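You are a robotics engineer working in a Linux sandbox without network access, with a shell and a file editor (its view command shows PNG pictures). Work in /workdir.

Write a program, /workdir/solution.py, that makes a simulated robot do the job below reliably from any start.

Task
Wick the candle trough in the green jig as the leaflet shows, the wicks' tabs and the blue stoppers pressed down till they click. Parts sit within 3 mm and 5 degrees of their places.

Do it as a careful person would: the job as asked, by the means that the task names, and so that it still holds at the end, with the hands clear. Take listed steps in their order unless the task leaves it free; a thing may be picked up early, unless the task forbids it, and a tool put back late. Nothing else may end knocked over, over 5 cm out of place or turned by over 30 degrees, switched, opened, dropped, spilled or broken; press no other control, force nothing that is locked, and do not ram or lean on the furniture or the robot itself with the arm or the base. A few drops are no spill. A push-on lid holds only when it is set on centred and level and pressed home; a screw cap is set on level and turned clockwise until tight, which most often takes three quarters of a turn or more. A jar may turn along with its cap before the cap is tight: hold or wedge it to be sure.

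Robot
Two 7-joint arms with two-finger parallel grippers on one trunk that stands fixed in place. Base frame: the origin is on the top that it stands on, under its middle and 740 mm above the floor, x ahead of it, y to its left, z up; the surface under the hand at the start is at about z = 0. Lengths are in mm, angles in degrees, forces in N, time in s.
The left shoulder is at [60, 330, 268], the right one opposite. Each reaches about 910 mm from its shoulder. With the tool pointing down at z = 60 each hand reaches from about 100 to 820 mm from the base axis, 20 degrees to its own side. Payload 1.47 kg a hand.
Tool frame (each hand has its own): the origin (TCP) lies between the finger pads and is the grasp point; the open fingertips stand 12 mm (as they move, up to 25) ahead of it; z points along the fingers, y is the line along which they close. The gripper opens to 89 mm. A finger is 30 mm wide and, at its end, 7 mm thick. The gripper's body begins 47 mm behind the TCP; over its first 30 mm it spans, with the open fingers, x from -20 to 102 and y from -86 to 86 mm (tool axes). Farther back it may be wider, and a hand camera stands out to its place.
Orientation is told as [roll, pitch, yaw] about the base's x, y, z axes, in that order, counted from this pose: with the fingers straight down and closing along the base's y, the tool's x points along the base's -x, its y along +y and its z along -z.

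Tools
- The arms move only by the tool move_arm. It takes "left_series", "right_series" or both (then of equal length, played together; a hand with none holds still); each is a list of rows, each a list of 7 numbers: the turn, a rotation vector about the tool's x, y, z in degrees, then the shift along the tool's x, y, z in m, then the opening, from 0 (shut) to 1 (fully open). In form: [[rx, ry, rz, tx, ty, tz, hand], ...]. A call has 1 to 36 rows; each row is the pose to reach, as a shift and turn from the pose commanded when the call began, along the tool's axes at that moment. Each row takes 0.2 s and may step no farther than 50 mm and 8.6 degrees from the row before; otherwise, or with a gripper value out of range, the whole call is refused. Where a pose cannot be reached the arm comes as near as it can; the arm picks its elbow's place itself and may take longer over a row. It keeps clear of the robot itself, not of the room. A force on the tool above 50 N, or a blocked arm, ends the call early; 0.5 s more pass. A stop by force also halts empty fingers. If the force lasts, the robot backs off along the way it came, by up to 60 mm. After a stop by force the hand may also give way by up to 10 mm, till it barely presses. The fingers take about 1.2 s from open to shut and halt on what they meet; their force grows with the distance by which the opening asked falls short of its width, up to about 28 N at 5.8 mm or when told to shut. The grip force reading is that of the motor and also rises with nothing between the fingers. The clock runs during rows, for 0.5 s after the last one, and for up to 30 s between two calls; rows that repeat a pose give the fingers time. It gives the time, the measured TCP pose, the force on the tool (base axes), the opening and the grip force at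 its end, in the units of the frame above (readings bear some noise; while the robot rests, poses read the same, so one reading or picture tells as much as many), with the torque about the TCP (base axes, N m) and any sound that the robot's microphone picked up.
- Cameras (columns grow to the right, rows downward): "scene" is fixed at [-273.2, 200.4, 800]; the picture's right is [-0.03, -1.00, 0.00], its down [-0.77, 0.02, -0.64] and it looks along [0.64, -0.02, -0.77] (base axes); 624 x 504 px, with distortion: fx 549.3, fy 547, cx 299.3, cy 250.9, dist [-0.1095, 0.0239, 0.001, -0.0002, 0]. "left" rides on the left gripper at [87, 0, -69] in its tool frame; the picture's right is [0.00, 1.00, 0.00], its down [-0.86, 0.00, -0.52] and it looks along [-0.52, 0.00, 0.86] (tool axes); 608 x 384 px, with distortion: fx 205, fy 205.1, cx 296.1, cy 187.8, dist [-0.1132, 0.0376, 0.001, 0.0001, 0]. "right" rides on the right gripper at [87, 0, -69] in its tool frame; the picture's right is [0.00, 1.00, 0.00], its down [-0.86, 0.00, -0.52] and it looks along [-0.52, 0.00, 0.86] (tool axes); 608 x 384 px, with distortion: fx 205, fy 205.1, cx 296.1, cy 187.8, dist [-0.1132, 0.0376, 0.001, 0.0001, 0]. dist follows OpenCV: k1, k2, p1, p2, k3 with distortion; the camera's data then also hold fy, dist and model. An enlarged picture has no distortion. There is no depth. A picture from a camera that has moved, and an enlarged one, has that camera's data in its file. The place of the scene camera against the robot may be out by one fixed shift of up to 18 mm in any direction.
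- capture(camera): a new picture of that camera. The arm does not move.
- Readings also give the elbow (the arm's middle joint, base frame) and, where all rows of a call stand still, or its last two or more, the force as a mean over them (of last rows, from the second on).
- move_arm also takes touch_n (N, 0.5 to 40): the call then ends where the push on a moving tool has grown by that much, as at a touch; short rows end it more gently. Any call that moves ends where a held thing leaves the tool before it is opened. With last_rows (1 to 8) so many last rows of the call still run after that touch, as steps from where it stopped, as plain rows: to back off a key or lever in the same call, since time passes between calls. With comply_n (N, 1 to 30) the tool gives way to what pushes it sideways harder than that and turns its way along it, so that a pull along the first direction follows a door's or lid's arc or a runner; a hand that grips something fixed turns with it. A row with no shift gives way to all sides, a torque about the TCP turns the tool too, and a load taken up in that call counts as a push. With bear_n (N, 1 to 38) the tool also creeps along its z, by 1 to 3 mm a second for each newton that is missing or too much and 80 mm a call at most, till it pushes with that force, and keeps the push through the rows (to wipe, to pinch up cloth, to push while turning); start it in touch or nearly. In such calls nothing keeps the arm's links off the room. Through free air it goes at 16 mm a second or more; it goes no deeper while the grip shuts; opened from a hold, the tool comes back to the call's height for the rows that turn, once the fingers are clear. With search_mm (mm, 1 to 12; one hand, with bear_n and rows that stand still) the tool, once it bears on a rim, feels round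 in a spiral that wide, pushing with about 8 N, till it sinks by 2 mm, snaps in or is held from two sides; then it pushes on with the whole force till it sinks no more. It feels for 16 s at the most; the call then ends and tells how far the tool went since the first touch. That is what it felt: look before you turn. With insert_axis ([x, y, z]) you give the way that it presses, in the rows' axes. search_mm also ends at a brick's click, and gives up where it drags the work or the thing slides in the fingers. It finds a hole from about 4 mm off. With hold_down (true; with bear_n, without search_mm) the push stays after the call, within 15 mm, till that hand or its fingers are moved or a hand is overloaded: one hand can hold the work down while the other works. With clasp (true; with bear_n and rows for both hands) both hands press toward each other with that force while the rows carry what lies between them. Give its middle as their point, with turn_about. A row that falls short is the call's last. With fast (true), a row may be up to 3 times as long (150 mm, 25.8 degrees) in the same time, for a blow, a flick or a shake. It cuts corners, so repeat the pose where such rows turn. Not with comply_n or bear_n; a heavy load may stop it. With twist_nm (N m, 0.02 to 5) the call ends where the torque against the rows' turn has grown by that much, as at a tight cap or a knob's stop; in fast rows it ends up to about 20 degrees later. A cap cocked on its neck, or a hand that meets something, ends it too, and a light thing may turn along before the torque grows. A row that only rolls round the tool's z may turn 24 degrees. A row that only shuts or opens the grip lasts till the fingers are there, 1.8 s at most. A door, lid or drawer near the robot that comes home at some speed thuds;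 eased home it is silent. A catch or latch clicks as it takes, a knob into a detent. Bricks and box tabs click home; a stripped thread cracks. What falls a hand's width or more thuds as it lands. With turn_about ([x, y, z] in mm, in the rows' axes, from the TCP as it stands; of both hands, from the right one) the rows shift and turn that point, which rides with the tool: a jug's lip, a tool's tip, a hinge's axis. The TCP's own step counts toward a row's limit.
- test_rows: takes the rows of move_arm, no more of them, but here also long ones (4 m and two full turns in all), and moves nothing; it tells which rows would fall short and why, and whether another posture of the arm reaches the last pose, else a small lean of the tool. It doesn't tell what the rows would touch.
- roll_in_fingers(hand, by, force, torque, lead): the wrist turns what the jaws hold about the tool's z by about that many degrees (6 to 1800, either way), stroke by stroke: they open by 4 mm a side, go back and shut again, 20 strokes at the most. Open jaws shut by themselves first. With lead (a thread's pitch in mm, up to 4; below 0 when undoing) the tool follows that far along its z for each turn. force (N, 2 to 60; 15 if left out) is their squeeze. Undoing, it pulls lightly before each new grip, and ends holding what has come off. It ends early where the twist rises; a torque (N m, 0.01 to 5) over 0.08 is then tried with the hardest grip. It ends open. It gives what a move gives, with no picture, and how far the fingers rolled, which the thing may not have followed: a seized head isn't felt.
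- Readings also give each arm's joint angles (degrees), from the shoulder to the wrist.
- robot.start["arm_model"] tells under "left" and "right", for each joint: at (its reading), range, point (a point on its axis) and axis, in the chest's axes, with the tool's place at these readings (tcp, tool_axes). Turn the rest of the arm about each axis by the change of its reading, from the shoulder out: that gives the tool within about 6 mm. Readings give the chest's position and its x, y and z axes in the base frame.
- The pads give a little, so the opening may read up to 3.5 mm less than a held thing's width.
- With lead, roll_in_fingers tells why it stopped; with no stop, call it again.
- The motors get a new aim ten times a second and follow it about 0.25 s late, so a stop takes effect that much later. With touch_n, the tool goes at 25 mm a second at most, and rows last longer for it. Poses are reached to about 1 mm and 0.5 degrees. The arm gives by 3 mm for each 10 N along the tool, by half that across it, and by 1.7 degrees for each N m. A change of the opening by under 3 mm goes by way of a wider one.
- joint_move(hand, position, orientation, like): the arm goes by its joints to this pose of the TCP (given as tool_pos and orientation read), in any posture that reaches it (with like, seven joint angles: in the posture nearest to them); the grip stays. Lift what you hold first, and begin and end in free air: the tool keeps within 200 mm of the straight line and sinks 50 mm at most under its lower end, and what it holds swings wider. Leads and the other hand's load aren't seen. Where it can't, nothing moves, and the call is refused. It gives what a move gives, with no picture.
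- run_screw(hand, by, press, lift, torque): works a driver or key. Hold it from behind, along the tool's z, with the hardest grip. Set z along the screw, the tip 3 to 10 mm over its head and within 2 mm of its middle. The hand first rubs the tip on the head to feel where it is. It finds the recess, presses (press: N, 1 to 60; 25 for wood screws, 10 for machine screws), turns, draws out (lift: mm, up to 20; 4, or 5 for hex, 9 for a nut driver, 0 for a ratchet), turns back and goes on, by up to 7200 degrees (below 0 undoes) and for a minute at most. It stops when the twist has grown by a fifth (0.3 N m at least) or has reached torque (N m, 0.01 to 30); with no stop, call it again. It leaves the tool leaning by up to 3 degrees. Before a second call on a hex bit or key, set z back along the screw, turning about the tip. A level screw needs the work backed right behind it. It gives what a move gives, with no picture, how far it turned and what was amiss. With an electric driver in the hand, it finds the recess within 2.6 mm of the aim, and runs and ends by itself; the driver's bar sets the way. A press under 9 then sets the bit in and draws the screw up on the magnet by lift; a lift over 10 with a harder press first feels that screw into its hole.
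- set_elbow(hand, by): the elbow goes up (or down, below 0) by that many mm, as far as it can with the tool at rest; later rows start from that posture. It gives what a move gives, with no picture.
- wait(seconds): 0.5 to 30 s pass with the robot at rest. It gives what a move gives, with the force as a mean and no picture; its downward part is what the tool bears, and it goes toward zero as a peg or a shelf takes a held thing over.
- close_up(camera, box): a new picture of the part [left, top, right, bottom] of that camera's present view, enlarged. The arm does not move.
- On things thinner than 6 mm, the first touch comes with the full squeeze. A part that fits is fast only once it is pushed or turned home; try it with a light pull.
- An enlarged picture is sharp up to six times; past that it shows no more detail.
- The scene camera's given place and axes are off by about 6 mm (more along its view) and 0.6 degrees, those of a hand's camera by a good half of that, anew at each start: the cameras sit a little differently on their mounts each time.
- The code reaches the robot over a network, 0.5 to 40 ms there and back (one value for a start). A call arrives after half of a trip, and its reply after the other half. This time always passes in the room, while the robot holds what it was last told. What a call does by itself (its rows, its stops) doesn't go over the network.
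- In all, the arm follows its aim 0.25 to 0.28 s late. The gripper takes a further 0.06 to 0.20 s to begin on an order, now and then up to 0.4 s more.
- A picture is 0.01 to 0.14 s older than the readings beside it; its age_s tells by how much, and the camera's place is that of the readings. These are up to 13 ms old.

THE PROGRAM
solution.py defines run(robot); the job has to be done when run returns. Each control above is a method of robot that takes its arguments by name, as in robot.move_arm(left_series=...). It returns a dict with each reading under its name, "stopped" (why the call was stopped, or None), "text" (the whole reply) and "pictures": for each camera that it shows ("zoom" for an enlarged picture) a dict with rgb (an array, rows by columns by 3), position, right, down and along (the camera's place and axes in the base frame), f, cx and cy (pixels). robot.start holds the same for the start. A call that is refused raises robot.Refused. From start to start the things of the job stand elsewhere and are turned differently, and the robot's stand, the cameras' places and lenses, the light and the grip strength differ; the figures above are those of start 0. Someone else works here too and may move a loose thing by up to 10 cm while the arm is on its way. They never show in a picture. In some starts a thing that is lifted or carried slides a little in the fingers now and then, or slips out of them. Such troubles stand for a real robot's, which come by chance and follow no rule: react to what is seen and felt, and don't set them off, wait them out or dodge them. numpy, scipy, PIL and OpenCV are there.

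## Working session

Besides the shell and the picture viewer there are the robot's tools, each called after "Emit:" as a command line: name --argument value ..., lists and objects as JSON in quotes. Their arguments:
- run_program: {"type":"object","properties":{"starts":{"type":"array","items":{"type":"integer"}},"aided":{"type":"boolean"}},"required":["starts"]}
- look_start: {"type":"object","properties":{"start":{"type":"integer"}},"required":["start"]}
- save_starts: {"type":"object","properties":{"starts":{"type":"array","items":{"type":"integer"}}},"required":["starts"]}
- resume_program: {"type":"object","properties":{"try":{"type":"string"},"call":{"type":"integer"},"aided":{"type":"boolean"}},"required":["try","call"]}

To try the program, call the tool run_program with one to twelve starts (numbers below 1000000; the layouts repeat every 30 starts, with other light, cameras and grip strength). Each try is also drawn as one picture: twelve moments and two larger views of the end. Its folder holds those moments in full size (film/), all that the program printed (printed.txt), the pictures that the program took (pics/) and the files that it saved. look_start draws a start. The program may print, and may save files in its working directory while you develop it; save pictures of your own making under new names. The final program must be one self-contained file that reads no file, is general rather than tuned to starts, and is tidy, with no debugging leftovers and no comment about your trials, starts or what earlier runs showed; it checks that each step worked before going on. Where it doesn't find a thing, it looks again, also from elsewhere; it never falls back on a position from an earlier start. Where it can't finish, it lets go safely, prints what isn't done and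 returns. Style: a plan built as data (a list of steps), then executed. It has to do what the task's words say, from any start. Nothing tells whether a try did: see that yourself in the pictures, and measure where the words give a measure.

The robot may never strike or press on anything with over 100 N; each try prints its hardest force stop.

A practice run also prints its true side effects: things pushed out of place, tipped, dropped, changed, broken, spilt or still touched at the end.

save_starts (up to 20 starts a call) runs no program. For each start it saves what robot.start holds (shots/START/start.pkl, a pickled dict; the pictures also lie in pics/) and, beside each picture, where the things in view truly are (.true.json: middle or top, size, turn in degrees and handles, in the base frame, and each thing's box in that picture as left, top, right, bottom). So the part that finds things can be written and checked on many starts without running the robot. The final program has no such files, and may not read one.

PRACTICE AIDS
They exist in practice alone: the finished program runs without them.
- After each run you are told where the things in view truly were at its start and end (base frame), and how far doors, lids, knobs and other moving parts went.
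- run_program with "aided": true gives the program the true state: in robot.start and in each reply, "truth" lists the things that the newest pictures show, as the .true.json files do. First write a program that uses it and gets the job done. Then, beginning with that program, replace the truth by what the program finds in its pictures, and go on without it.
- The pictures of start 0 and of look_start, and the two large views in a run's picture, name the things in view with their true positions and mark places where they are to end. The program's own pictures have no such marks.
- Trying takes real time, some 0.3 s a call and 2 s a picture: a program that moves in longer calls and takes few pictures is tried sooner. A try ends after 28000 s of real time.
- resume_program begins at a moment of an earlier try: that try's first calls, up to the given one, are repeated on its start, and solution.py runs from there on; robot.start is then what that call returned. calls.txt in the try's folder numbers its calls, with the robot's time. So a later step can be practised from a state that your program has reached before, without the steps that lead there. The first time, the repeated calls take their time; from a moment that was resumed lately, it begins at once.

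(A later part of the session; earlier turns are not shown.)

```bash
cd /workdir && cat parts/p9_recover.py parts/pa_seat.py
```

```text
# ---------------------------------------------------------------- finding a thing again

ANYHOW = (10, 10, 10, 10, 10, 10)
TUMBLED = (4, 4, 4, 20, 20, 0)


def look_round(cell, middle, span):
    """Pictures of the bench within span of a point, slanting in from four sides or as many as a hand gets to."""
    views = []
    for hand in (cell.active, cell.other(cell.active)):
        if len(views) < 3:
            cell.use(hand)
            for yaw in yaw_of(hand.aim @ FINGERS_DOWN) + np.array([0, 90, 180, 270]):
                yaws = yaw + np.array([0, -25, 25])
                if (cell.visit(hand, middle, 150 + span, yaws, (-25, -12))
                        or cell.visit(hand, middle, 200 + span, yaws, (0, 25))):
                    views.append(hand.look(middle + box((-span, span), (-span, span), (0,))))
    return views


def find_flat(cell, thing, views, middle, span):
    """Looks for the jig, the trough, the bar or a part's holder; true if the thing is then in view."""
    target = thing.holder or thing
    near = cell.bench_top(0) & (norm(GRID - middle[:2], axis=2) < 1.5 * span)
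    for _, place in Survey(views, cell.hiding("leaflet")).find(PATTERNS[target.name.split()[-1]], near, 2):
        if thing.holder:
            place, match = fit(target.shape, place, views, reach=14)
        else:
            place, match = fit(target.shape, raised(place, 6), views, ANYHOW, 16)
        if match > (0.55 if thing.kind else 0.3):
            cell.shift(target, place if thing.kind else flat(*place[:2, 3], 0, yaw_of(place)))
            return not thing.holder or measure(cell, thing, views, 4)
    return False


class Sighting:
    """Tells, for points in space, how well several pictures agree on a wick or stopper that is not accounted for."""

    def __init__(self, cell, name, views, middle):
        self.views, self.images, self.cell = views, [], cell
        self.known = [part for thing in cell.all(name, "loose", "seated") for part in thing.solids()]
        for view in views:
            image = view.colours["blue"]
            if name == "wick":
                scale = view.focal[0] / norm(view.camera[:3, 3] - middle)
                level = view.rgb.min(2)
                ground = cv2.morphologyEx(level, cv2.MORPH_OPEN, np.ones((int(4 * scale + 4) | 1,) * 2, "u1"))
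                image = ramp((level - ground) / (np.maximum(ground, np.median(level)) + 30), 0.05, 0.3)
                image *= 1 - 0.7 * np.maximum(view.colours["green"], view.colours["purple"])
            self.images.append(np.where(view.sight(cell.hiding("leaflet")) == FAR, image, -1).astype("f4"))

    def at(self, points):
        """points is (rows, columns, 3); the picture that agrees best is left out, since it may show mere glare."""
        values = np.array([sample(image, view.project(points)[0], -1) for view, image in zip(self.views, self.images)])
        seen, values = values > -0.1, np.maximum(values, 0)
        score = (values.sum(0) - values.max(0)) / np.maximum(seen.sum(0) - 1, 1.5)
        on_bench = (abs(moved(inv(self.cell.bench), points)[..., :2]) < self.cell.half).all(2)
        return score * on_bench * (distance(self.known, points) > 4) * (points[..., 2] > -1)

    def best(self, middle, span, pitch, count):
        """The points over the bench round middle at which the pictures agree best, and their scores."""
        steps = np.arange(-span, span, pitch)
        plane, found = middle + np.stack(np.meshgrid(steps, steps, [0]), -1)[:, :, 0], []
        for z in np.arange(1, 80, pitch):
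            score = self.at(plane + z * UP).ravel()
            top = np.argsort(-score)[:count]
            found.append(np.column_stack([plane.reshape(-1, 3)[top] + z * UP, score[top]]))
        found = np.vstack(found)
        found = found[np.argsort(-found[:, 3])[:count]]
        return found[:, :3], found[:, 3]


def stray_wicks(sighting, middle, span):
    """The two poses, tab at either end, of the best wick-long line."""
    points = sighting.best(middle, span, 1.5, 1000)[0]
    a, b = points[np.random.default_rng(0).integers(len(points), size=(2, 60000))]
    keep = np.nonzero(abs(norm(b - a, axis=1) - 55) < 35)[0][:6000]
    if not keep.size:
        return []
    axes = (b - a)[keep] / norm((b - a)[keep], axis=1, keepdims=True)
    lines = (a + b)[keep, None] / 2 + np.arange(-96, 97, 3)[:, None] * axes[:, None]
    sums = np.cumsum(sighting.at(lines), 1)
    score = 2 * (sums[:, 35:-5] - sums[:, 5:-35]) - (sums[:, 40:] - sums[:, :-40])
    if score.max() <= 5:
        return []
    line, start = np.unravel_index(score.argmax(), score.shape)
    centre = lines[line, start + 20] + 1.5 * axes[line]
    return [pointing(centre - WICK_LENGTH / 2 * axis, axis) for axis in (axes[line], -axes[line])]


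def stray_stoppers(sighting, middle, span):
    """The poses in which a stopper may rest at the best blue blob."""
    points, score = sighting.best(middle, span, 2.5, 150)
    near = cdist(points, points) < 11
    blob = near[(near @ score).argmax()]
    if score[blob].sum() < 20:
        return []
    centre = np.average(points[blob], 0, score[blob])
    attitudes = [(0, 0), (0, 180), *itertools.product(range(0, 360, 45), (49, 90))]
    return [flat(*centre, yaw) @ pose(turn=(0, lean, 0)) @ flat(z=-6) for yaw, lean in attitudes]


def hovering(cell, thing, place):
    """How far a stopper at that place would be above or inside what bears it; its holder's holes take its spigot."""
    holes = moved(cell.one("stopper holder").place, [(x, 0, 14) for x in SLOTS])
    if thing.name != "stopper" or lean_of(place) < 10 and norm(holes - place[:3, 3], axis=1).min() < 3:
        return 0
    return abs(distance(cell.solids(but=thing), np.vstack(bodies(thing.name, place))).min())


def find_stray(cell, thing, views, middle, span):
    """Looks for a wick or a stopper that may lie anyhow, then looks closer; true if it is found."""
    strays, centre = (stray_wicks, flat(z=45)) if thing.name == "wick" else (stray_stoppers, flat(z=6))
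    holder = cell.one(thing.name + " holder")
    if norm(holder.place[:3, 3] - middle) < span + 40:
        place, match = fit(holder.shape, holder.place, views, reach=8)
        cell.shift(holder, place if match > 0.5 else holder.place)
    guesses = strays(Sighting(cell, thing.name, views, middle), middle, span)
    if guesses:
        middle, span = (guesses[0] @ centre)[:3, 3] * (1, 1, 0), centre[2, 3] + 20
        views = look_round(cell, middle + 10 * UP, span)
        guesses = strays(Sighting(cell, thing.name, views, middle), middle, span) if len(views) > 1 else []
    fits = [fit(thing.shape, guess, views, TUMBLED, 4, pivot=guess @ centre) for guess in guesses]
    place, match = max(fits, key=lambda each: each[1] - 0.04 * hovering(cell, thing, each[0]), default=(None, 0))
    if match > 0.5:
        standing = lean_of(place) < 7
        thing.place = pointing((place @ centre)[:3, 3], UP if standing else place[:3, 2]) @ inv(centre)
        thing.state, thing.holder = "loose" if standing else "fallen", None
    return match > 0.5


def search(cell, thing):
    """Looks for a lost thing round where it was last, then farther and farther out."""
    last, small = thing.place[:3, 3] * (1, 1, 0), thing.name in ("wick", "stopper")
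    tiles = [np.r_[point, 0] for point in GRID[::60, ::60][cell.bench_top(40)[::60, ::60]] if norm(point) < 800]
    tiles.sort(key=lambda tile: norm(tile - last))
    for middle, span in [(last, 110), (last, 200), *((tile, 170) for tile in tiles)]:
        views = look_round(cell, middle, span)
        if len(views) > 1 and (thing.holder or not small) and find_flat(cell, thing, views, middle, span):
            thing.state = "loose"
        if thing.state != "lost" or len(views) > 1 and small and find_stray(cell, thing, views, middle, span):
            return
    raise Hopeless(f"the {thing.name} is nowhere to be seen")


# ---------------------------------------------------------------- seating a part

NUDGES = ((0, 0), (0, 0), (1.3, 0), (-1.3, 0), (0, 1.3), (0, -1.3))  # along the tool's x and y


def approach(hand, goal, height, step=25.0):
    """Sinks to that height over goal and settles there; false if something is in the way."""
    if hand.glide(raised(goal, height), step, touch=8):
        return False
    hand.settle(raised(goal, height))
    return True


def press(hand, goal, force, stride):
    """Pushes towards goal and past it, bit by bit, till something clicks or takes that force; true if it clicked."""
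    sounds = hand.cell.sounds
    before = len(sounds)
    for height in np.arange(hand.aim[2, 3] - goal[2, 3] - stride, -12, -stride):
        if hand.force[2] > force or "snap" in sounds[before:]:
            break
        hand.glide(raised(goal, height), 1, give=True)
    return "snap" in sounds[before:]


def set_down(hand, goal, gates):
    """Lowers the held part through each gate till it bears, and centres it; false if it is blocked."""
    for gate, step in zip(gates, (25, 2)):
        if not approach(hand, goal, gate + 2, step):
            return False
    hand.glide(raised(goal, -6), 1, touch=8)
    gap = hand.tool[2, 3] - goal[2, 3]
    if gap < 4.5:
        hand.glide(raised(goal, gap + 1), give=True)
        hand.settle(raised(goal, gap + 1))
    return gap < 4.5


def snap_in(hand, goal, gates):
    """Presses the held wick's tab into its ring; false if it does not click."""
    before = len(hand.cell.sounds)
    if approach(hand, goal, gates[0] + 2):
        press(hand, goal, 10, 1.5)
    return "snap" in hand.cell.sounds[before:]


def thread_on(hand, goal, gates):
    """Brings the wick's tip just into the held stopper, to let that slide down: a firm hand would lever the tab out."""
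    if approach(hand, goal, gates[0] + 1, 4):
        for _ in range(7):
            if hand.force[2] > 4:
                break
            if hand.tool[2, 3] - goal[2, 3] < gates[0] - 1.4:
                return True
            hand.glide(raised(hand.aim, -0.8))
    return False


def release_places(step, thing, seat):
    """The ways in which a part can stand over its seat, at the height of the last gate."""
    return spun(raised(seat, step.gates[-1] - seat[2, 3]), thing.kind.turns)


def seat_part(hand, step, seat):
    """Carries the held part over its seat, puts it in and lets go; a stopper is lined up with the tip of its wick."""
    thing = hand.load
    tracks = set_tracks(release_places(step, thing, seat), thing.in_hand)
    seat = spun(seat, thing.kind.turns)[hand.reach(tracks, balls=hand_balls(thing.kind.release))]
    hover = hand.aim[2, 3]
    for nudge in NUDGES:
        view, target = check_hold(hand), seat
        if thing.name == "stopper":
            tip = raised(seat, WICK_TOP - BAR_TOP)
            tip, match = fit(SHAPES["tip"], tip, [view], (1.2, 1.2, 0.7, 0, 0, 0), 2.5, thing.bodies())
            target = raised(tip, (seat - tip)[2, 3]) if match > 0.7 else seat
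        goal = target @ inv(thing.in_hand)
        goal = flat(*moved(flat(yaw=yaw_of(goal)), (*nudge, 0))) @ goal
        if step.insert(hand, goal, [gate - seat[2, 3] for gate in step.gates]):
            let_go(hand, "seated")
            thing.place = target
        hand.rise(hover, 2 if thing.name == "bar" else 25)
        if not hand.load:
            return
    raise Trouble(f"the {thing.name} does not go in")


def press_on(cell, thing):
    """Presses a seated wick by its tip, or a stopper with a finger on each side of its wick.

    Returns how far above the part's seated height the fingers stopped.
    """
    hand, point = cell.active, thing.place[:3, 3] + thing.kind.height * UP
    opening, force, stride = (0, 5, 0.8) if thing.name == "wick" else (9, 12, 1.2)
    hand.grip(opening)
    ways = list(itertools.product(yaw_of(hand.aim @ FINGERS_DOWN) + np.arange(0, 360, 30), TILTS))
    goals = [flat(*point, yaw) @ pose(turn=(0, tilt, 0)) @ FINGERS_DOWN @ flat(z=-fingertip(opening))
             for yaw, tilt in ways]
    hover = CLEAR + 12 - point[2]
    tracks = [track(raised(goal, 14), hover - 14) for goal in goals]
    goal = goals[hand.reach(tracks, [1.2 * abs(tilt) for _, tilt in ways])]
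    before = len(cell.sounds)
    hand.glide(raised(goal, 4 if thing.name == "wick" else 8), 2, touch=4)
    if "snap" not in cell.sounds[before:]:
        press(hand, goal, force, stride)
    height = hand.tool[2, 3] - goal[2, 3]
    hand.rise(goal[2, 3] + hover, 2)
    return height


def secure(cell, seat):
    """Presses the seated parts till each has clicked, and once more for each tab that popped out meanwhile."""
    def away(part):
        return norm((part.place - seat)[:2, 3])

    wicks, stoppers = (sorted(cell.all(name, "seated"), key=away) for name in ("wick", "stopper"))
    queue = stoppers[:1] + wicks + stoppers[1:]
    for _ in range(16):
        owed = len(wicks + stoppers) + cell.sounds.count("pop") - cell.sounds.count("snap")
        if owed <= 0 or not queue:
            cell.sounds += ["snap"] * owed
            return
        part, before = queue.pop(0), len(cell.sounds)
        height = press_on(cell, part)
        heard = cell.sounds[before:]
        if "snap" not in heard and height < -6:
            part.state = "lost"
            raise Trouble(f"a {part.name} is not in its place")
        if "snap" not in heard and height > 3:
            raise Trouble(f"a {part.name} does not go down")
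        if "pop" in heard:
            again = [wick for wick in wicks if wick is not part or heard[-1] == "pop"]
            queue = again + [each for each in queue if each not in again]
    raise Trouble("a wick's tab does not stay in its ring")


def inspect(cell, things):
    """Looks at the jig from both sides; returns those of the seated things that are not seen at their places."""
    hand, jig, views, amiss = cell.active, cell.one("jig"), [], []
    for turn in (60, 240):
        yaws = yaw_of(jig.place) + turn + np.array([0, 30, 60, -25, 85])
        if cell.visit(hand, jig.place[:3, 3] + 60 * UP, 240, yaws, (0, -12, 15)):
            views.append(hand.look(moved(jig.place, box((-130, 130), (-45, 45), (0, 110)))))
    for thing in things if views else ():
        hiding = {"trough": [moved(jig.place, part) for part in POSTS + GUIDES] + cell.hiding("bar"),
                  "bar": cell.hiding("stopper")}.get(thing.name, [])
        shape, place = thing.shape, thing.place
        if thing.name == "wick":
            shape, place = SHAPES["tip"], raised(place, WICK_LENGTH)
        seen, match = fit(shape, place, views, (2, 2, 1, 1, 1, 1), 4, hiding)
        if match < (0.15 if thing.name == "wick" else 0.55) or norm((seen - place)[:2, 3]) > 3.5:
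            amiss.append(thing)
    return amiss


# ---------------------------------------------------------------- the plan

# A part goes to x, z of its base. Gates are the heights of its foot at which it passes something tight on the way.
Step = namedtuple("Step", "part base x z gates insert")
PLAN = [
    Step("trough", "jig", 0, PLATE_TOP, (68, 22), set_down),
    *(Step("wick", "trough", x, RING_FLOOR - PLATE_TOP, (21.5,), snap_in) for x in SEATS),
    Step("bar", "jig", 0, POCKET_FLOOR, (WICK_TOP, 68), set_down),
    *(Step("stopper", "trough", x, BAR_TOP - PLATE_TOP, (WICK_TOP + 5,), thread_on) for x in SEATS),
]


def seat_of(cell, step):
    return cell.one(step.base).place @ flat(step.x, 0, step.z)


def stopovers(cell, thing):
    """Sets of places in the open for a fallen part: upright, lying on or just over the bench, or as it is now."""
    spots = [place for spot in cell.open_spots(thing.place[:3, 3]) for place in spun(flat(*spot), 6)]
    lying, present = pose(turn=(0, 90, 0)), pose(turn=turn_of(thing.place))
    ways = [(np.eye(4), 0)] * (thing.name == "wick") + [(lying, 0), (lying, 15), (present, 0)]
    return [[spot @ raised(attitude, gap - np.vstack(bodies(thing.name, attitude))[:, 2].min()) for spot in spots]
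            for attitude, gap in ways if spots]


def fetch(cell, step, thing, barred):
    """Takes a part so that it can go to its seat; a fallen one may first be stood up or laid down in the open."""
    seats = release_places(step, thing, seat_of(cell, step))
    holds, aims = list(standing_holds(thing)), [seats]
    if thing.state == "fallen":
        holds = list(fallen_holds(thing, cell.solids(but=thing)))
        aims = [seats] * (thing.name == "stopper") + stopovers(cell, thing)
    for places in aims:
        choice = choose(cell, thing, holds, places, barred)
        if choice:
            key, hand, hold, postures = choice
            barred[key] += 50
            cell.use(hand, postures)
            pick(cell, hand, thing, hold)
            if places is not seats:
                put_down(hand, places)
            return
    thing.mishaps += 3
    raise Trouble(f"no hand can take the {thing.name} and seat it")


def back_off(cell):
    """Puts back what the working hand holds and lifts the hand out of the way."""
    hand = cell.active
    if hand.load:
        hand.rise(hand.aim[2, 3] + CLEAR - (hand.tool @ hand.load.in_hand)[2, 3], 2)
        put_down(hand, [hand.load.home])
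    hand.grip(max(hand.opening, min(hand.width + 20, FULL_OPENING)))
    hand.rise(170)


def next_part(cell, name):
    """The part to go on with; one that keeps failing, or has fallen among its standing fellows, is left till later."""
    def rank(thing):
        crowded = any(apart(thing.place, other.place) < 150 for other in cell.all(name, "loose"))
        return thing.mishaps // 3, thing.state == "fallen" and crowded
    return min(cell.all(name, "loose", "fallen"), key=rank)


def carry_out(cell, step):
    """Does one step of the plan; after a mishap it finds the part again and has another go."""
    barred, thing, shaken = Counter(), None, False
    for _ in range(14):
        try:
            if shaken:
                shaken = False
                back_off(cell)
            for each in cell.things:
                if each.state == "lost":
                    search(cell, each)
            if not thing or thing.state != "seated":
                thing = next_part(cell, step.part)
                fetch(cell, step, thing, barred)
            if thing.state == "held":
                seat_part(cell.active, step, seat_of(cell, step))
            if thing.state == "seated":
                secure(cell, seat_of(cell, step))
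                if step.insert is not set_down or not inspect(cell, [thing]):
                    thing.step = step
                    return
                thing.state = "lost"
                raise Trouble(f"the {thing.name} does not sit right")
        except Trouble as trouble:
            print(f"{trouble}; trying again")
            barred[cell.active] += 10
            shaken = True
            if thing:
                thing.mishaps += 1
    raise Hopeless(f"the {step.part} could not be put in")


def undone(cell):
    """The steps of the plan whose part is not in its seat."""
    return [step for step in PLAN if all(thing.step is not step for thing in cell.all(step.part, "seated"))]


def give_up(cell):
    """Puts back what is held or, failing that, lowers it till it bears and lets it go there."""
    hand = cell.active
    for lower in (False, True):
        try:
            if lower and hand.load:
                hand.glide(raised(hand.aim, -hand.aim[2, 3]), touch=4)
                let_go(hand, "lost")
            return back_off(cell)
        except (Hopeless, Trouble) as trouble:
            print(trouble)


def run(robot):
    cell = Cell(robot)
    try:
        cell.survey()
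        while undone(cell):
            carry_out(cell, undone(cell)[0])
        amiss = inspect(cell, [thing for thing in cell.things if thing.state == "seated"])
        secure(cell, cell.one("jig").place)
        print(f"Not seen in place: {', '.join(thing.name for thing in amiss)}" if amiss else "The trough is wicked.")
    except (Hopeless, Trouble) as trouble:
        print(f"Stopped, as {trouble}. Not done: {', '.join(step.part for step in undone(cell)) or 'the last check'}")
        give_up(cell)
```

```bash
cd /workdir && cat parts/p5_chain.py parts/p6_hand.py
```

```text
# ---------------------------------------------------------------- kinematics and free space

Space = namedtuple("Space", "large small")  # solids to keep well away from, and solids that the fingers work among


def solid(place, half, radius=0.0):
    """An obstacle: a box with these half sizes, padded by radius."""
    return inv(place).astype("f4"), np.array(half, "f4"), radius


def distance(solids, points):
    """How far points are from the nearest solid."""
    least = np.full(points.shape[:-1], 1e3, "f4")
    for to_local, half, radius in solids:
        x, y, z = (abs(points @ to_local[i, :3] + to_local[i, 3]) - half[i] for i in range(3))
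        outside = np.sqrt(np.maximum(x, 0) ** 2 + np.maximum(y, 0) ** 2 + np.maximum(z, 0) ** 2)
        least = np.minimum(least, outside + np.minimum(np.maximum(np.maximum(x, y), z), 0) - radius)
    return least


BENCH = solid(flat(z=-500), (3000, 3000, 500))

# The robot's fixed parts: the mast with its foot, plate and head, and the feet of the arms.
STAND = [solid(flat(z=0), (0, 0, 10), 50), solid(flat(z=60), (0, 0, 10), 40), solid(flat(-11, 0, 105), (86, 24, 8), 3),
         solid(pose((-92, 0, 490), (0, -13.7, 0)), (0, 0, 390), 21), solid(flat(-170, 0, 930), (60, 100, 60), 40),
         solid(flat(60, 330), (0, 0, 150), 58), solid(flat(60, -330), (0, 0, 150), 58)]

# Balls that fill the links of an upright arm: link, ahead of its foot, towards the mast, height, radius.
LINK_BALLS = np.array([
    (1, 0, 0, 210, 52), (1, 0, 0, 268, 54), (1, 0, 60, 268, 56),
    (2, 0, 72, 285, 54), (2, 0, 72, 345, 54), (2, 0, 35, 385, 54), (2, 0, 0, 400, 52), (2, 0, 0, 450, 50),
    (3, 12, 25, 500, 50), (3, 12, -25, 500, 50), (3, 52, 55, 561, 50), (3, 52, 0, 561, 48), (3, 52, -55, 561, 50),
    (4, 20, 45, 620, 48), (4, 20, -45, 620, 48), (4, -15, 20, 670, 48), (4, -15, -20, 670, 48), (4, -25, 0, 730, 46),
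    (5, -25, 0, 780, 44), (5, -25, 35, 840, 40), (5, -25, -35, 840, 40), (5, -25, 40, 900, 42), (5, -25, -40, 900, 42),
    (6, -65, 0, 903, 44), (6, -101, 0, 903, 44), (6, -101, 0, 945, 43), (6, -101, 0, 985, 42)], float)


def fingertip(opening):
    """How far the fingertips stand ahead of the tool point."""
    return np.sqrt(55 ** 2 - (opening / 2 - 8.7) ** 2) - 30


def finger_parts(opening):
    """The convex parts of the gripper that its own camera sees, in the tool frame."""
    tip, gap = fingertip(opening), opening / 2
    parts = [box((-28, 28), (-52, 52), (-47, -75))]
    for side in (-1, 1):
        parts += [box((-15.5, 15.5), (side * gap, side * (gap + 7.5)), (tip + 0.5, tip - 40)),
                  box((-15.5, 15.5), (side * (gap + 5), side * (gap + 15)), (tip - 10, tip - 45)),
                  box((-19, 19), (side * (gap + 4), side * (60 + 0.6 * gap)), (tip - 33, -75))]
    return parts


def hand_balls(opening):
    """Balls (x, y, z, radius in the tool frame) that fill the gripper and its camera."""
    tip, gap = fingertip(opening), opening / 2
    balls = [(0, 0, -72, 29), (0, 0, -100, 33), (-40, 0, -88, 22), (-40, 0, -108, 22),
             (94, 0, -84, 22), (52, 0, -114, 11), (70, 0, -102, 11)]
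    for side in (-1, 1):
        balls += [(0, side * 25, -72, 29), (0, side * 22, -100, 33), (0, side * 14, -128, 39), (0, side * 16, -162, 39),
                  (0, side * (gap + 16), tip - 45, 16), (0, side * (44 + 0.6 * gap), tip - 72, 17)]
        balls += [(x, side * (gap + 6), tip - back, 7) for x in (-8, 8) for back in (7, 22)]
    return np.array(balls, float)


class Chain:
    """One arm's kinematics and rough shape."""

    def __init__(self, start, side):
        model, chest = start["arm_model"][side], np.array(start["chest position"], float)
        self.home, self.limits = np.array(model["at"], float), np.array(model["range"], float)
        self.points = np.array(model["point"], float) + chest
        self.axes = np.array(model["axis"], float) / norm(model["axis"], axis=1, keepdims=True)
        self.cross = np.cross(np.eye(3), self.axes[:, None])
        self.tool = pose(np.array(model["tcp"]) + chest)
        self.tool[:3, :3] = Rotation.from_matrix(np.array(model["tool_axes"]).T).as_matrix()
        self.foot = self.points[0] * (1, 1, 0)
        self.link = LINK_BALLS[:, 0].astype(int)
        upright = LINK_BALLS[:, 1:4] * (1, -np.sign(self.foot[1]), 1) + self.foot
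        back = inv(self.links(np.zeros((1, 7)))[0, self.link])
        self.centres = np.einsum("kij,kj->ki", back[:, :3, :3], upright) + back[:, :3, 3]
        self.random = np.random.default_rng(0)

    def links(self, joints):
        """How each link has moved from its home posture; joints is (n, 7)."""
        angle = np.radians(joints - self.home)[..., None, None]
        step = np.tile(np.eye(4), (len(joints), 7, 1, 1))
        step[..., :3, :3] += np.sin(angle) * self.cross + (1 - np.cos(angle)) * (self.cross @ self.cross)
        step[..., :3, 3] = self.points - np.einsum("nkij,kj->nki", step[..., :3, :3], self.points)
        links = [np.tile(np.eye(4), (len(joints), 1, 1))]
        for joint in range(7):
            links.append(links[-1] @ step[:, joint])
        return np.stack(links, 1)

    def forward(self, joints):
        return self.links(np.atleast_2d(joints))[:, 7] @ self.tool

    def solve(self, goals, joints, rounds=20):
        """Joint angles near the given ones for tool poses, and whether they reach them."""
        joints = np.array(joints, float)
        for _ in range(rounds):
            links = self.links(joints)
            tool = links[:, 7] @ self.tool
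            axes = np.einsum("nkij,kj->nki", links[:, :7, :3, :3], self.axes)
            points = np.einsum("nkij,kj->nki", links[:, :7, :3, :3], self.points) + links[:, :7, :3, 3]
            turn = goals[..., :3, :3] @ tool[:, :3, :3].transpose(0, 2, 1)
            spin = (turn - turn.transpose(0, 2, 1))[:, (2, 0, 1), (1, 2, 0)] / 2
            angle = np.arctan2(norm(spin, axis=1), (np.trace(turn, axis1=1, axis2=2) - 1) / 2)
            error = np.hstack([(goals[..., :3, 3] - tool[:, :3, 3]) / 300,
                               spin * (angle / (norm(spin, axis=1) + 1e-12))[:, None]])
            slopes = np.concatenate([np.cross(axes, tool[:, None, :3, 3] - points) / 300, axes], 2)
            normal = slopes.transpose(0, 2, 1) @ slopes + 1e-3 * np.eye(6)
            change = np.degrees(slopes @ np.linalg.solve(normal, error[..., None]))[..., 0]
            joints += change / np.maximum(1, abs(change).max(1, keepdims=True) / 35)
        return joints, norm(error, axis=1) < 2e-3

    def slack(self, joints):
        return np.minimum(joints - self.limits[:, 0], self.limits[:, 1] - joints)

    def balls(self, joints, hand):
        """The centres and radii of the balls of the links, then of the hand."""
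        links = self.links(np.atleast_2d(joints))
        own, tool = links[:, self.link], links[:, 7] @ self.tool
        arm = np.einsum("nkij,kj->nki", own[..., :3, :3], self.centres) + own[..., :3, 3]
        tip = hand[:, :3] @ tool[:, :3, :3].transpose(0, 2, 1) + tool[:, None, :3, 3]
        return np.hstack([arm, tip]).astype("f4"), np.r_[LINK_BALLS[:, 4], hand[:, 3]].astype("f4")

    def room(self, joints, hand, space):
        """How near the arm comes to large things and to itself (n), and each of its balls to small things (n, k)."""
        centres, radii = self.balls(joints, hand)
        link = np.r_[self.link, np.full(len(hand), 7)]
        large = distance(space.large, centres) - radii
        large[:, link == 1] = 1e3
        large[:, link > 2] = np.minimum(large, distance(STAND, centres) - radii)[:, link > 2]
        a, b = np.nonzero((link[:, None] >= link + 3) & (link[:, None] >= 5))
        own = norm(centres[:, a] - centres[:, b], axis=2) - radii[a] - radii[b]
        return np.minimum(large.min(1), own.min(1)), distance(space.small, centres[:, link > 3]) - radii[link > 3]

    def clearance(self, joints, hand, space):
        large, small = self.room(joints, hand, space)
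        return np.minimum(large, small.min(1))

    def postures(self, tracks, hand, space, now):
        """For tracks (n, k) of tool poses, the cost and the joint angles (n, k, 7) of the best posture for each."""
        swings = np.array([-75, -35, 0, 35, 75])
        goals = np.repeat(tracks, len(swings), 0)
        wrist = goals[:, 0, :3, 3] - 246 * goals[:, 0, :3, 2] - self.foot
        bearing = np.degrees(np.arctan2(wrist[:, 1], wrist[:, 0])) * self.axes[0, 2]
        swing = np.tile(swings, len(tracks))
        joints = np.tile([0.0, -15, 0, 115, 0, 80, 0], (len(goals), 1))
        joints[:, 0], joints[:, 2] = bearing + swing, -swing
        joints, good = self.solve(goals[:, 0], joints, 25)
        path = [(joints + 180) % 360 - 180]
        for k in range(1, tracks.shape[1]):
            joints, reached = self.solve(goals[:, k], path[-1], 6)
            path.append(joints)
            good &= reached
        path = np.stack(path, 1)
        slack = self.slack(path).min(1)
        good &= slack.min(1) > 4
        cost = np.where(good, 0.0, np.inf)
        if good.any():
            large, small = self.room(path[good].reshape(-1, 7), hand, space)
            large, small = large.reshape(good.sum(), -1).min(1), small.reshape(good.sum(), path.shape[1], -1).min(1)
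            cost[good] = np.where((large > 4) & (small.min(1) > -2), 0.04 * np.maximum(0, 40 - large) ** 2, np.inf)
            cost[good] += 0.2 * np.maximum(0, 10 - small).sum(1)
        cost += (np.maximum(0, 20 - slack).sum(1) + np.maximum(0, 20 - abs(path[:, :, 5])).max(1)
                 + abs(path[:, 0, [2, 4]]) @ (0.06, 0.04))
        if now is not None:
            cost += 0.04 * abs(path[:, 0] - now).sum(1)
        cost = cost.reshape(len(tracks), -1)
        return cost.min(1), path.reshape(cost.shape + path.shape[1:])[np.arange(len(cost)), cost.argmin(1)]

    def passes(self, start, goal, hand, space, need, most_tilt):
        """Whether the joints can go straight from start to goal with that clearance and tilt of the hand."""
        line = np.linspace(start, goal, 2 + int(abs(goal - start)[:6].max() / 2 + abs(goal - start)[6] / 8))
        return tilt_of(self.forward(line)).max() <= most_tilt and self.clearance(line, hand, space).min() >= need

    def route(self, start, goal, hand, space, most_tilt):
        """Postures from start to goal between which the joints can go straight."""
        ends = np.array([start, goal])
        need = min(15, self.clearance(ends, hand, space).min() - 2)
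        lifted = [self.solve(raised(self.forward(ends), by), ends, 10)[0] for by in (30, 70, 130, 220)]
        share = self.random.random((600, 1))
        spread = self.random.normal(size=(600, 7)) * self.random.choice([8, 20, 40], (600, 1))
        between = np.vstack([*lifted, start + share * (goal - start) + spread])
        between = between[(self.slack(between).min(1) > 4) & (tilt_of(self.forward(between)) < most_tilt - 15)]
        nodes = np.vstack([ends, between[self.clearance(between, hand, space) > need + 5][:200]])
        places = self.forward(nodes)[:, :3, 3]
        weights = norm(nodes[:, None] - nodes, axis=2) + 0.4 * norm(places[:, None] - places, axis=2) + 10
        checked = set()
        for _ in range(900):
            lengths, before = dijkstra(weights, indices=1, return_predecessors=True)
            if np.isinf(lengths[0]):
                break
            path = [0]
            while path[-1] != 1:
                path.append(before[path[-1]])
            for a, b in zip(path, path[1:]):
                if (a, b) not in checked and not self.passes(nodes[a], nodes[b], hand, space, need, most_tilt):
                    weights[a, b] = weights[b, a] = np.inf
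                    if min(a, b) > 1:  # so that the search moves on to other postures
                        weights[[a, b]] += 50
                        weights[:, [a, b]] += 50
                    break
                checked.add((a, b))
            else:
                return nodes[path]
        raise Trouble("no free way for the arm")


# ---------------------------------------------------------------- one hand

FULL_OPENING = 89.0
BALL = np.vstack([ring(np.cos(a), np.sin(a))[::4] for a in np.radians([-70, -35, 0, 35, 70])])


def row(change, opening):
    return [*turn_of(change).tolist(), *(change[:3, 3] / 1000).tolist(), opening / FULL_OPENING]


class Hand:
    """Moves one arm, keeps track of its commanded pose and takes its pictures."""

    def __init__(self, cell, side):
        self.cell, self.robot, self.side = cell, cell.robot, side
        self.chain = Chain(self.robot.start, side)
        self.note(self.robot.start)
        self.aim, self.opening, self.load = self.tool, FULL_OPENING, None
        picture = self.robot.start["pictures"][side]
        axes = Rotation.from_matrix(np.transpose([picture[key] for key in ("right", "down", "along")]))
        camera = pose(picture["position"], axes.as_rotvec(degrees=True))
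        self.eye, self.mount = Eye(), inv(self.tool) @ camera
        self.lens = View(picture, self.eye, camera)

    def note(self, reply):
        turn = Rotation.from_euler("xyz", reply[self.side + "_orientation"], degrees=True).as_rotvec(degrees=True)
        self.tool = pose(reply[self.side + "_tool_pos"], turn) @ FINGERS_DOWN
        self.joints = np.array(reply[self.side + "_joint angles"], float)
        self.width, self.force = reply[self.side + "_gripper_width"], np.array(reply[self.side + "_force"])

    def call(self, control, **arguments):
        """Runs one of the robot's controls and says why it stopped, if it did."""
        try:
            reply = control(**arguments)
        except self.robot.Refused as refusal:
            raise Trouble(f"a move of the {self.side} arm was refused: {refusal}") from None
        for hand in self.cell.hands:
            hand.note(reply)
        self.cell.sounds += re.findall("snap|pop", "".join(re.findall("^heard.*", reply["text"], re.MULTILINE)))
        stopped = reply["stopped"] or ""
        if self.load and ("left the tool" in stopped or self.width < self.load.kind.width / 2 - 0.2):
            self.aim = self.tool
            self.load.place, self.load.state = self.tool @ self.load.in_hand, "lost"
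            name, self.load = self.load.name, None
            raise Slipped(f"the {name} left the fingers")
        if stopped and not re.search("as was asked|left the tool", stopped):
            self.aim = self.tool
            self.cell.knocks += 1
            if self.cell.knocks == 3:
                raise Hopeless("the arms keep meeting something unseen")
        return stopped

    def rows(self, goal, step):
        """Rows along the straight way to goal that ease into it."""
        change = inv(self.aim) @ goal
        length = max(norm(change[:3, 3]), 4 * norm(turn_of(change)), 1e-6)
        left, stride = [0.0], min(1.0, step)
        while left[-1] + stride < length:
            left.append(left[-1] + stride)
            stride = min(2 * stride, step)
        shares = 1 - np.array(left[::-1]) / length
        return [row(pose(share * change[:3, 3], share * turn_of(change)), self.opening) for share in shares]

    def glide(self, goal, step=25.0, touch=None, give=False):
        """Goes straight to goal by up to step mm a row; true if a push of touch N ended that early."""
        start = self.aim
        step = max(step, max(apart(start, goal), 4 * norm(turn_of(inv(start) @ goal))) / 30)
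        options = {"touch_n": touch} if touch else {}
        stopped = self.call(self.robot.move_arm, **{self.side + "_series": self.rows(goal, step)}, **options)
        if stopped and "as was asked" in stopped:
            way, change = goal[:3, 3] - start[:3, 3], inv(start) @ goal
            share = np.clip((self.tool - start)[:3, 3] @ way / max(way @ way, 1e-6), 0, 1)
            self.aim = start @ pose(share * change[:3, 3], share * turn_of(change))
            return True
        if stopped or apart(self.tool, goal) > (12 if touch or give else 6):
            self.aim = self.tool
            raise Trouble(f"the {self.side} hand did not get where it was sent ({stopped or 'out of reach'})")
        self.aim = goal
        return False

    def settle(self, goal):
        """Nudges the hand till it reads as right over goal, since the joints stick and slip by a millimetre."""
        for count in range(8):
            error = (goal - self.tool)[:2, 3]
            if norm(error) < 0.35:
                return
            lead = np.clip((self.aim - goal)[:2, 3] + 0.6 * error, -1, 1)
            self.glide(flat(*lead, 0.3 * (count % 2)) @ goal, 2, give=True)

    def rise(self, height, step=25.0):
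        """Goes straight up to that height, unless it is there already."""
        if height > self.aim[2, 3]:
            self.glide(raised(self.aim, height - self.aim[2, 3]), step)

    def can_glide(self, *goals):
        """Whether the arm, as it stands, can go straight through these poses."""
        rows = [row(inv(self.aim) @ goal, self.opening) for goal in goals]
        return "fall short" not in " ".join(self.robot.test_rows(**{self.side + "_series": rows}))

    def grip(self, opening):
        self.opening = opening
        self.call(self.robot.move_arm, **{self.side + "_series": [row(np.eye(4), opening)]})

    def balls(self):
        """The balls of the hand and of what it holds."""
        balls = hand_balls(self.width)
        if self.load:
            own = np.array(self.load.kind.balls, float)
            balls = np.vstack([balls, np.column_stack([moved(self.load.in_hand, own[:, :3]), own[:, 3]])])
        return balls

    def travel(self, joints):
        """Goes to a posture along a free way, in short hops so that the robot keeps to that way."""
        route = self.chain.route(self.joints, joints, self.balls(), self.cell.space(self), 85 if self.load else 150)
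        for start, end in zip(route, route[1:]):
            hops = 1 + int(max(abs(end - start)[:6].max() / 40, abs(end - start)[6] / 120))
            for posture in np.linspace(start, end, hops + 1)[1:]:
                goal = self.chain.forward(posture)[0]
                angles = Rotation.from_matrix((goal @ FINGERS_DOWN)[:3, :3]).as_euler("xyz", degrees=True)
                stopped = self.call(self.robot.joint_move, hand=self.side, position=goal[:3, 3].tolist(),
                                    orientation=angles.tolist(), like=posture.tolist())
                self.aim = self.tool if stopped else goal
                if stopped:
                    raise Trouble(f"the {self.side} arm was stopped: {stopped}")

    def reach(self, tracks, extra=0.0, balls=None):
        """Goes to the start of the best of some tracks and returns its index."""
        balls = hand_balls(self.opening) if balls is None else balls
        cost, joints = self.chain.postures(np.array(tracks), balls, self.cell.space(self), self.joints)
        cost, reason = cost + extra, f"the {self.side} hand can't get there"
        for index in np.argsort(cost)[:5]:
            if np.isinf(cost[index]):
                break
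            try:
                self.travel(joints[index, 0])
            except Slipped:
                raise
            except Trouble as trouble:
                reason = str(trouble)
                continue
            if len(tracks[index]) == 1 or self.can_glide(*tracks[index][1:]):
                return index
        raise Trouble(reason)

    def look(self, points=None):
        """A picture from where the hand is: enlarged round some points, or the whole view."""
        self.call(self.robot.wait, seconds=1.0)
        low, high = np.zeros(2), self.lens.size
        if points is not None:
            pixels = self.lens.project(points, self.tool @ self.mount @ self.eye.fix)[0]
            size = np.clip(np.ptp(pixels, axis=0) + 12, self.lens.size / 6, self.lens.size)
            low = np.clip((pixels.min(0) + pixels.max(0) - size) / 2, 0, self.lens.size - size)
            high = low + size
        if ((high - low) / self.lens.size).max() > 0.6:
            picture = self.robot.capture(camera=self.side)["pictures"][self.side]
        else:
            box_ = [int(value) for value in (*low, *high)]
            picture = self.robot.close_up(camera=self.side, box=box_)["pictures"]["zoom"]
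        return View(picture, self.eye, self.tool @ self.mount, self.robot_parts())

    def robot_parts(self):
        """The convex parts of the robot that may show in this hand's picture."""
        parts = [moved(self.tool, part) for part in finger_parts(self.width)]
        for to_local, half, radius in STAND:
            points = moved(inv(to_local), (box(*zip(-half, half))[:, None] + radius * BALL).reshape(-1, 3))
            parts.append(np.maximum(points, (-FAR, -FAR, 0)))
        for hand in self.cell.hands:
            centres, radii = hand.chain.balls(hand.joints, hand_balls(hand.width))
            count = 13 if hand is self else len(radii)
            parts += [centre + radius * BALL for centre, radius in zip(centres[0, :count], radii)]
        return parts
```

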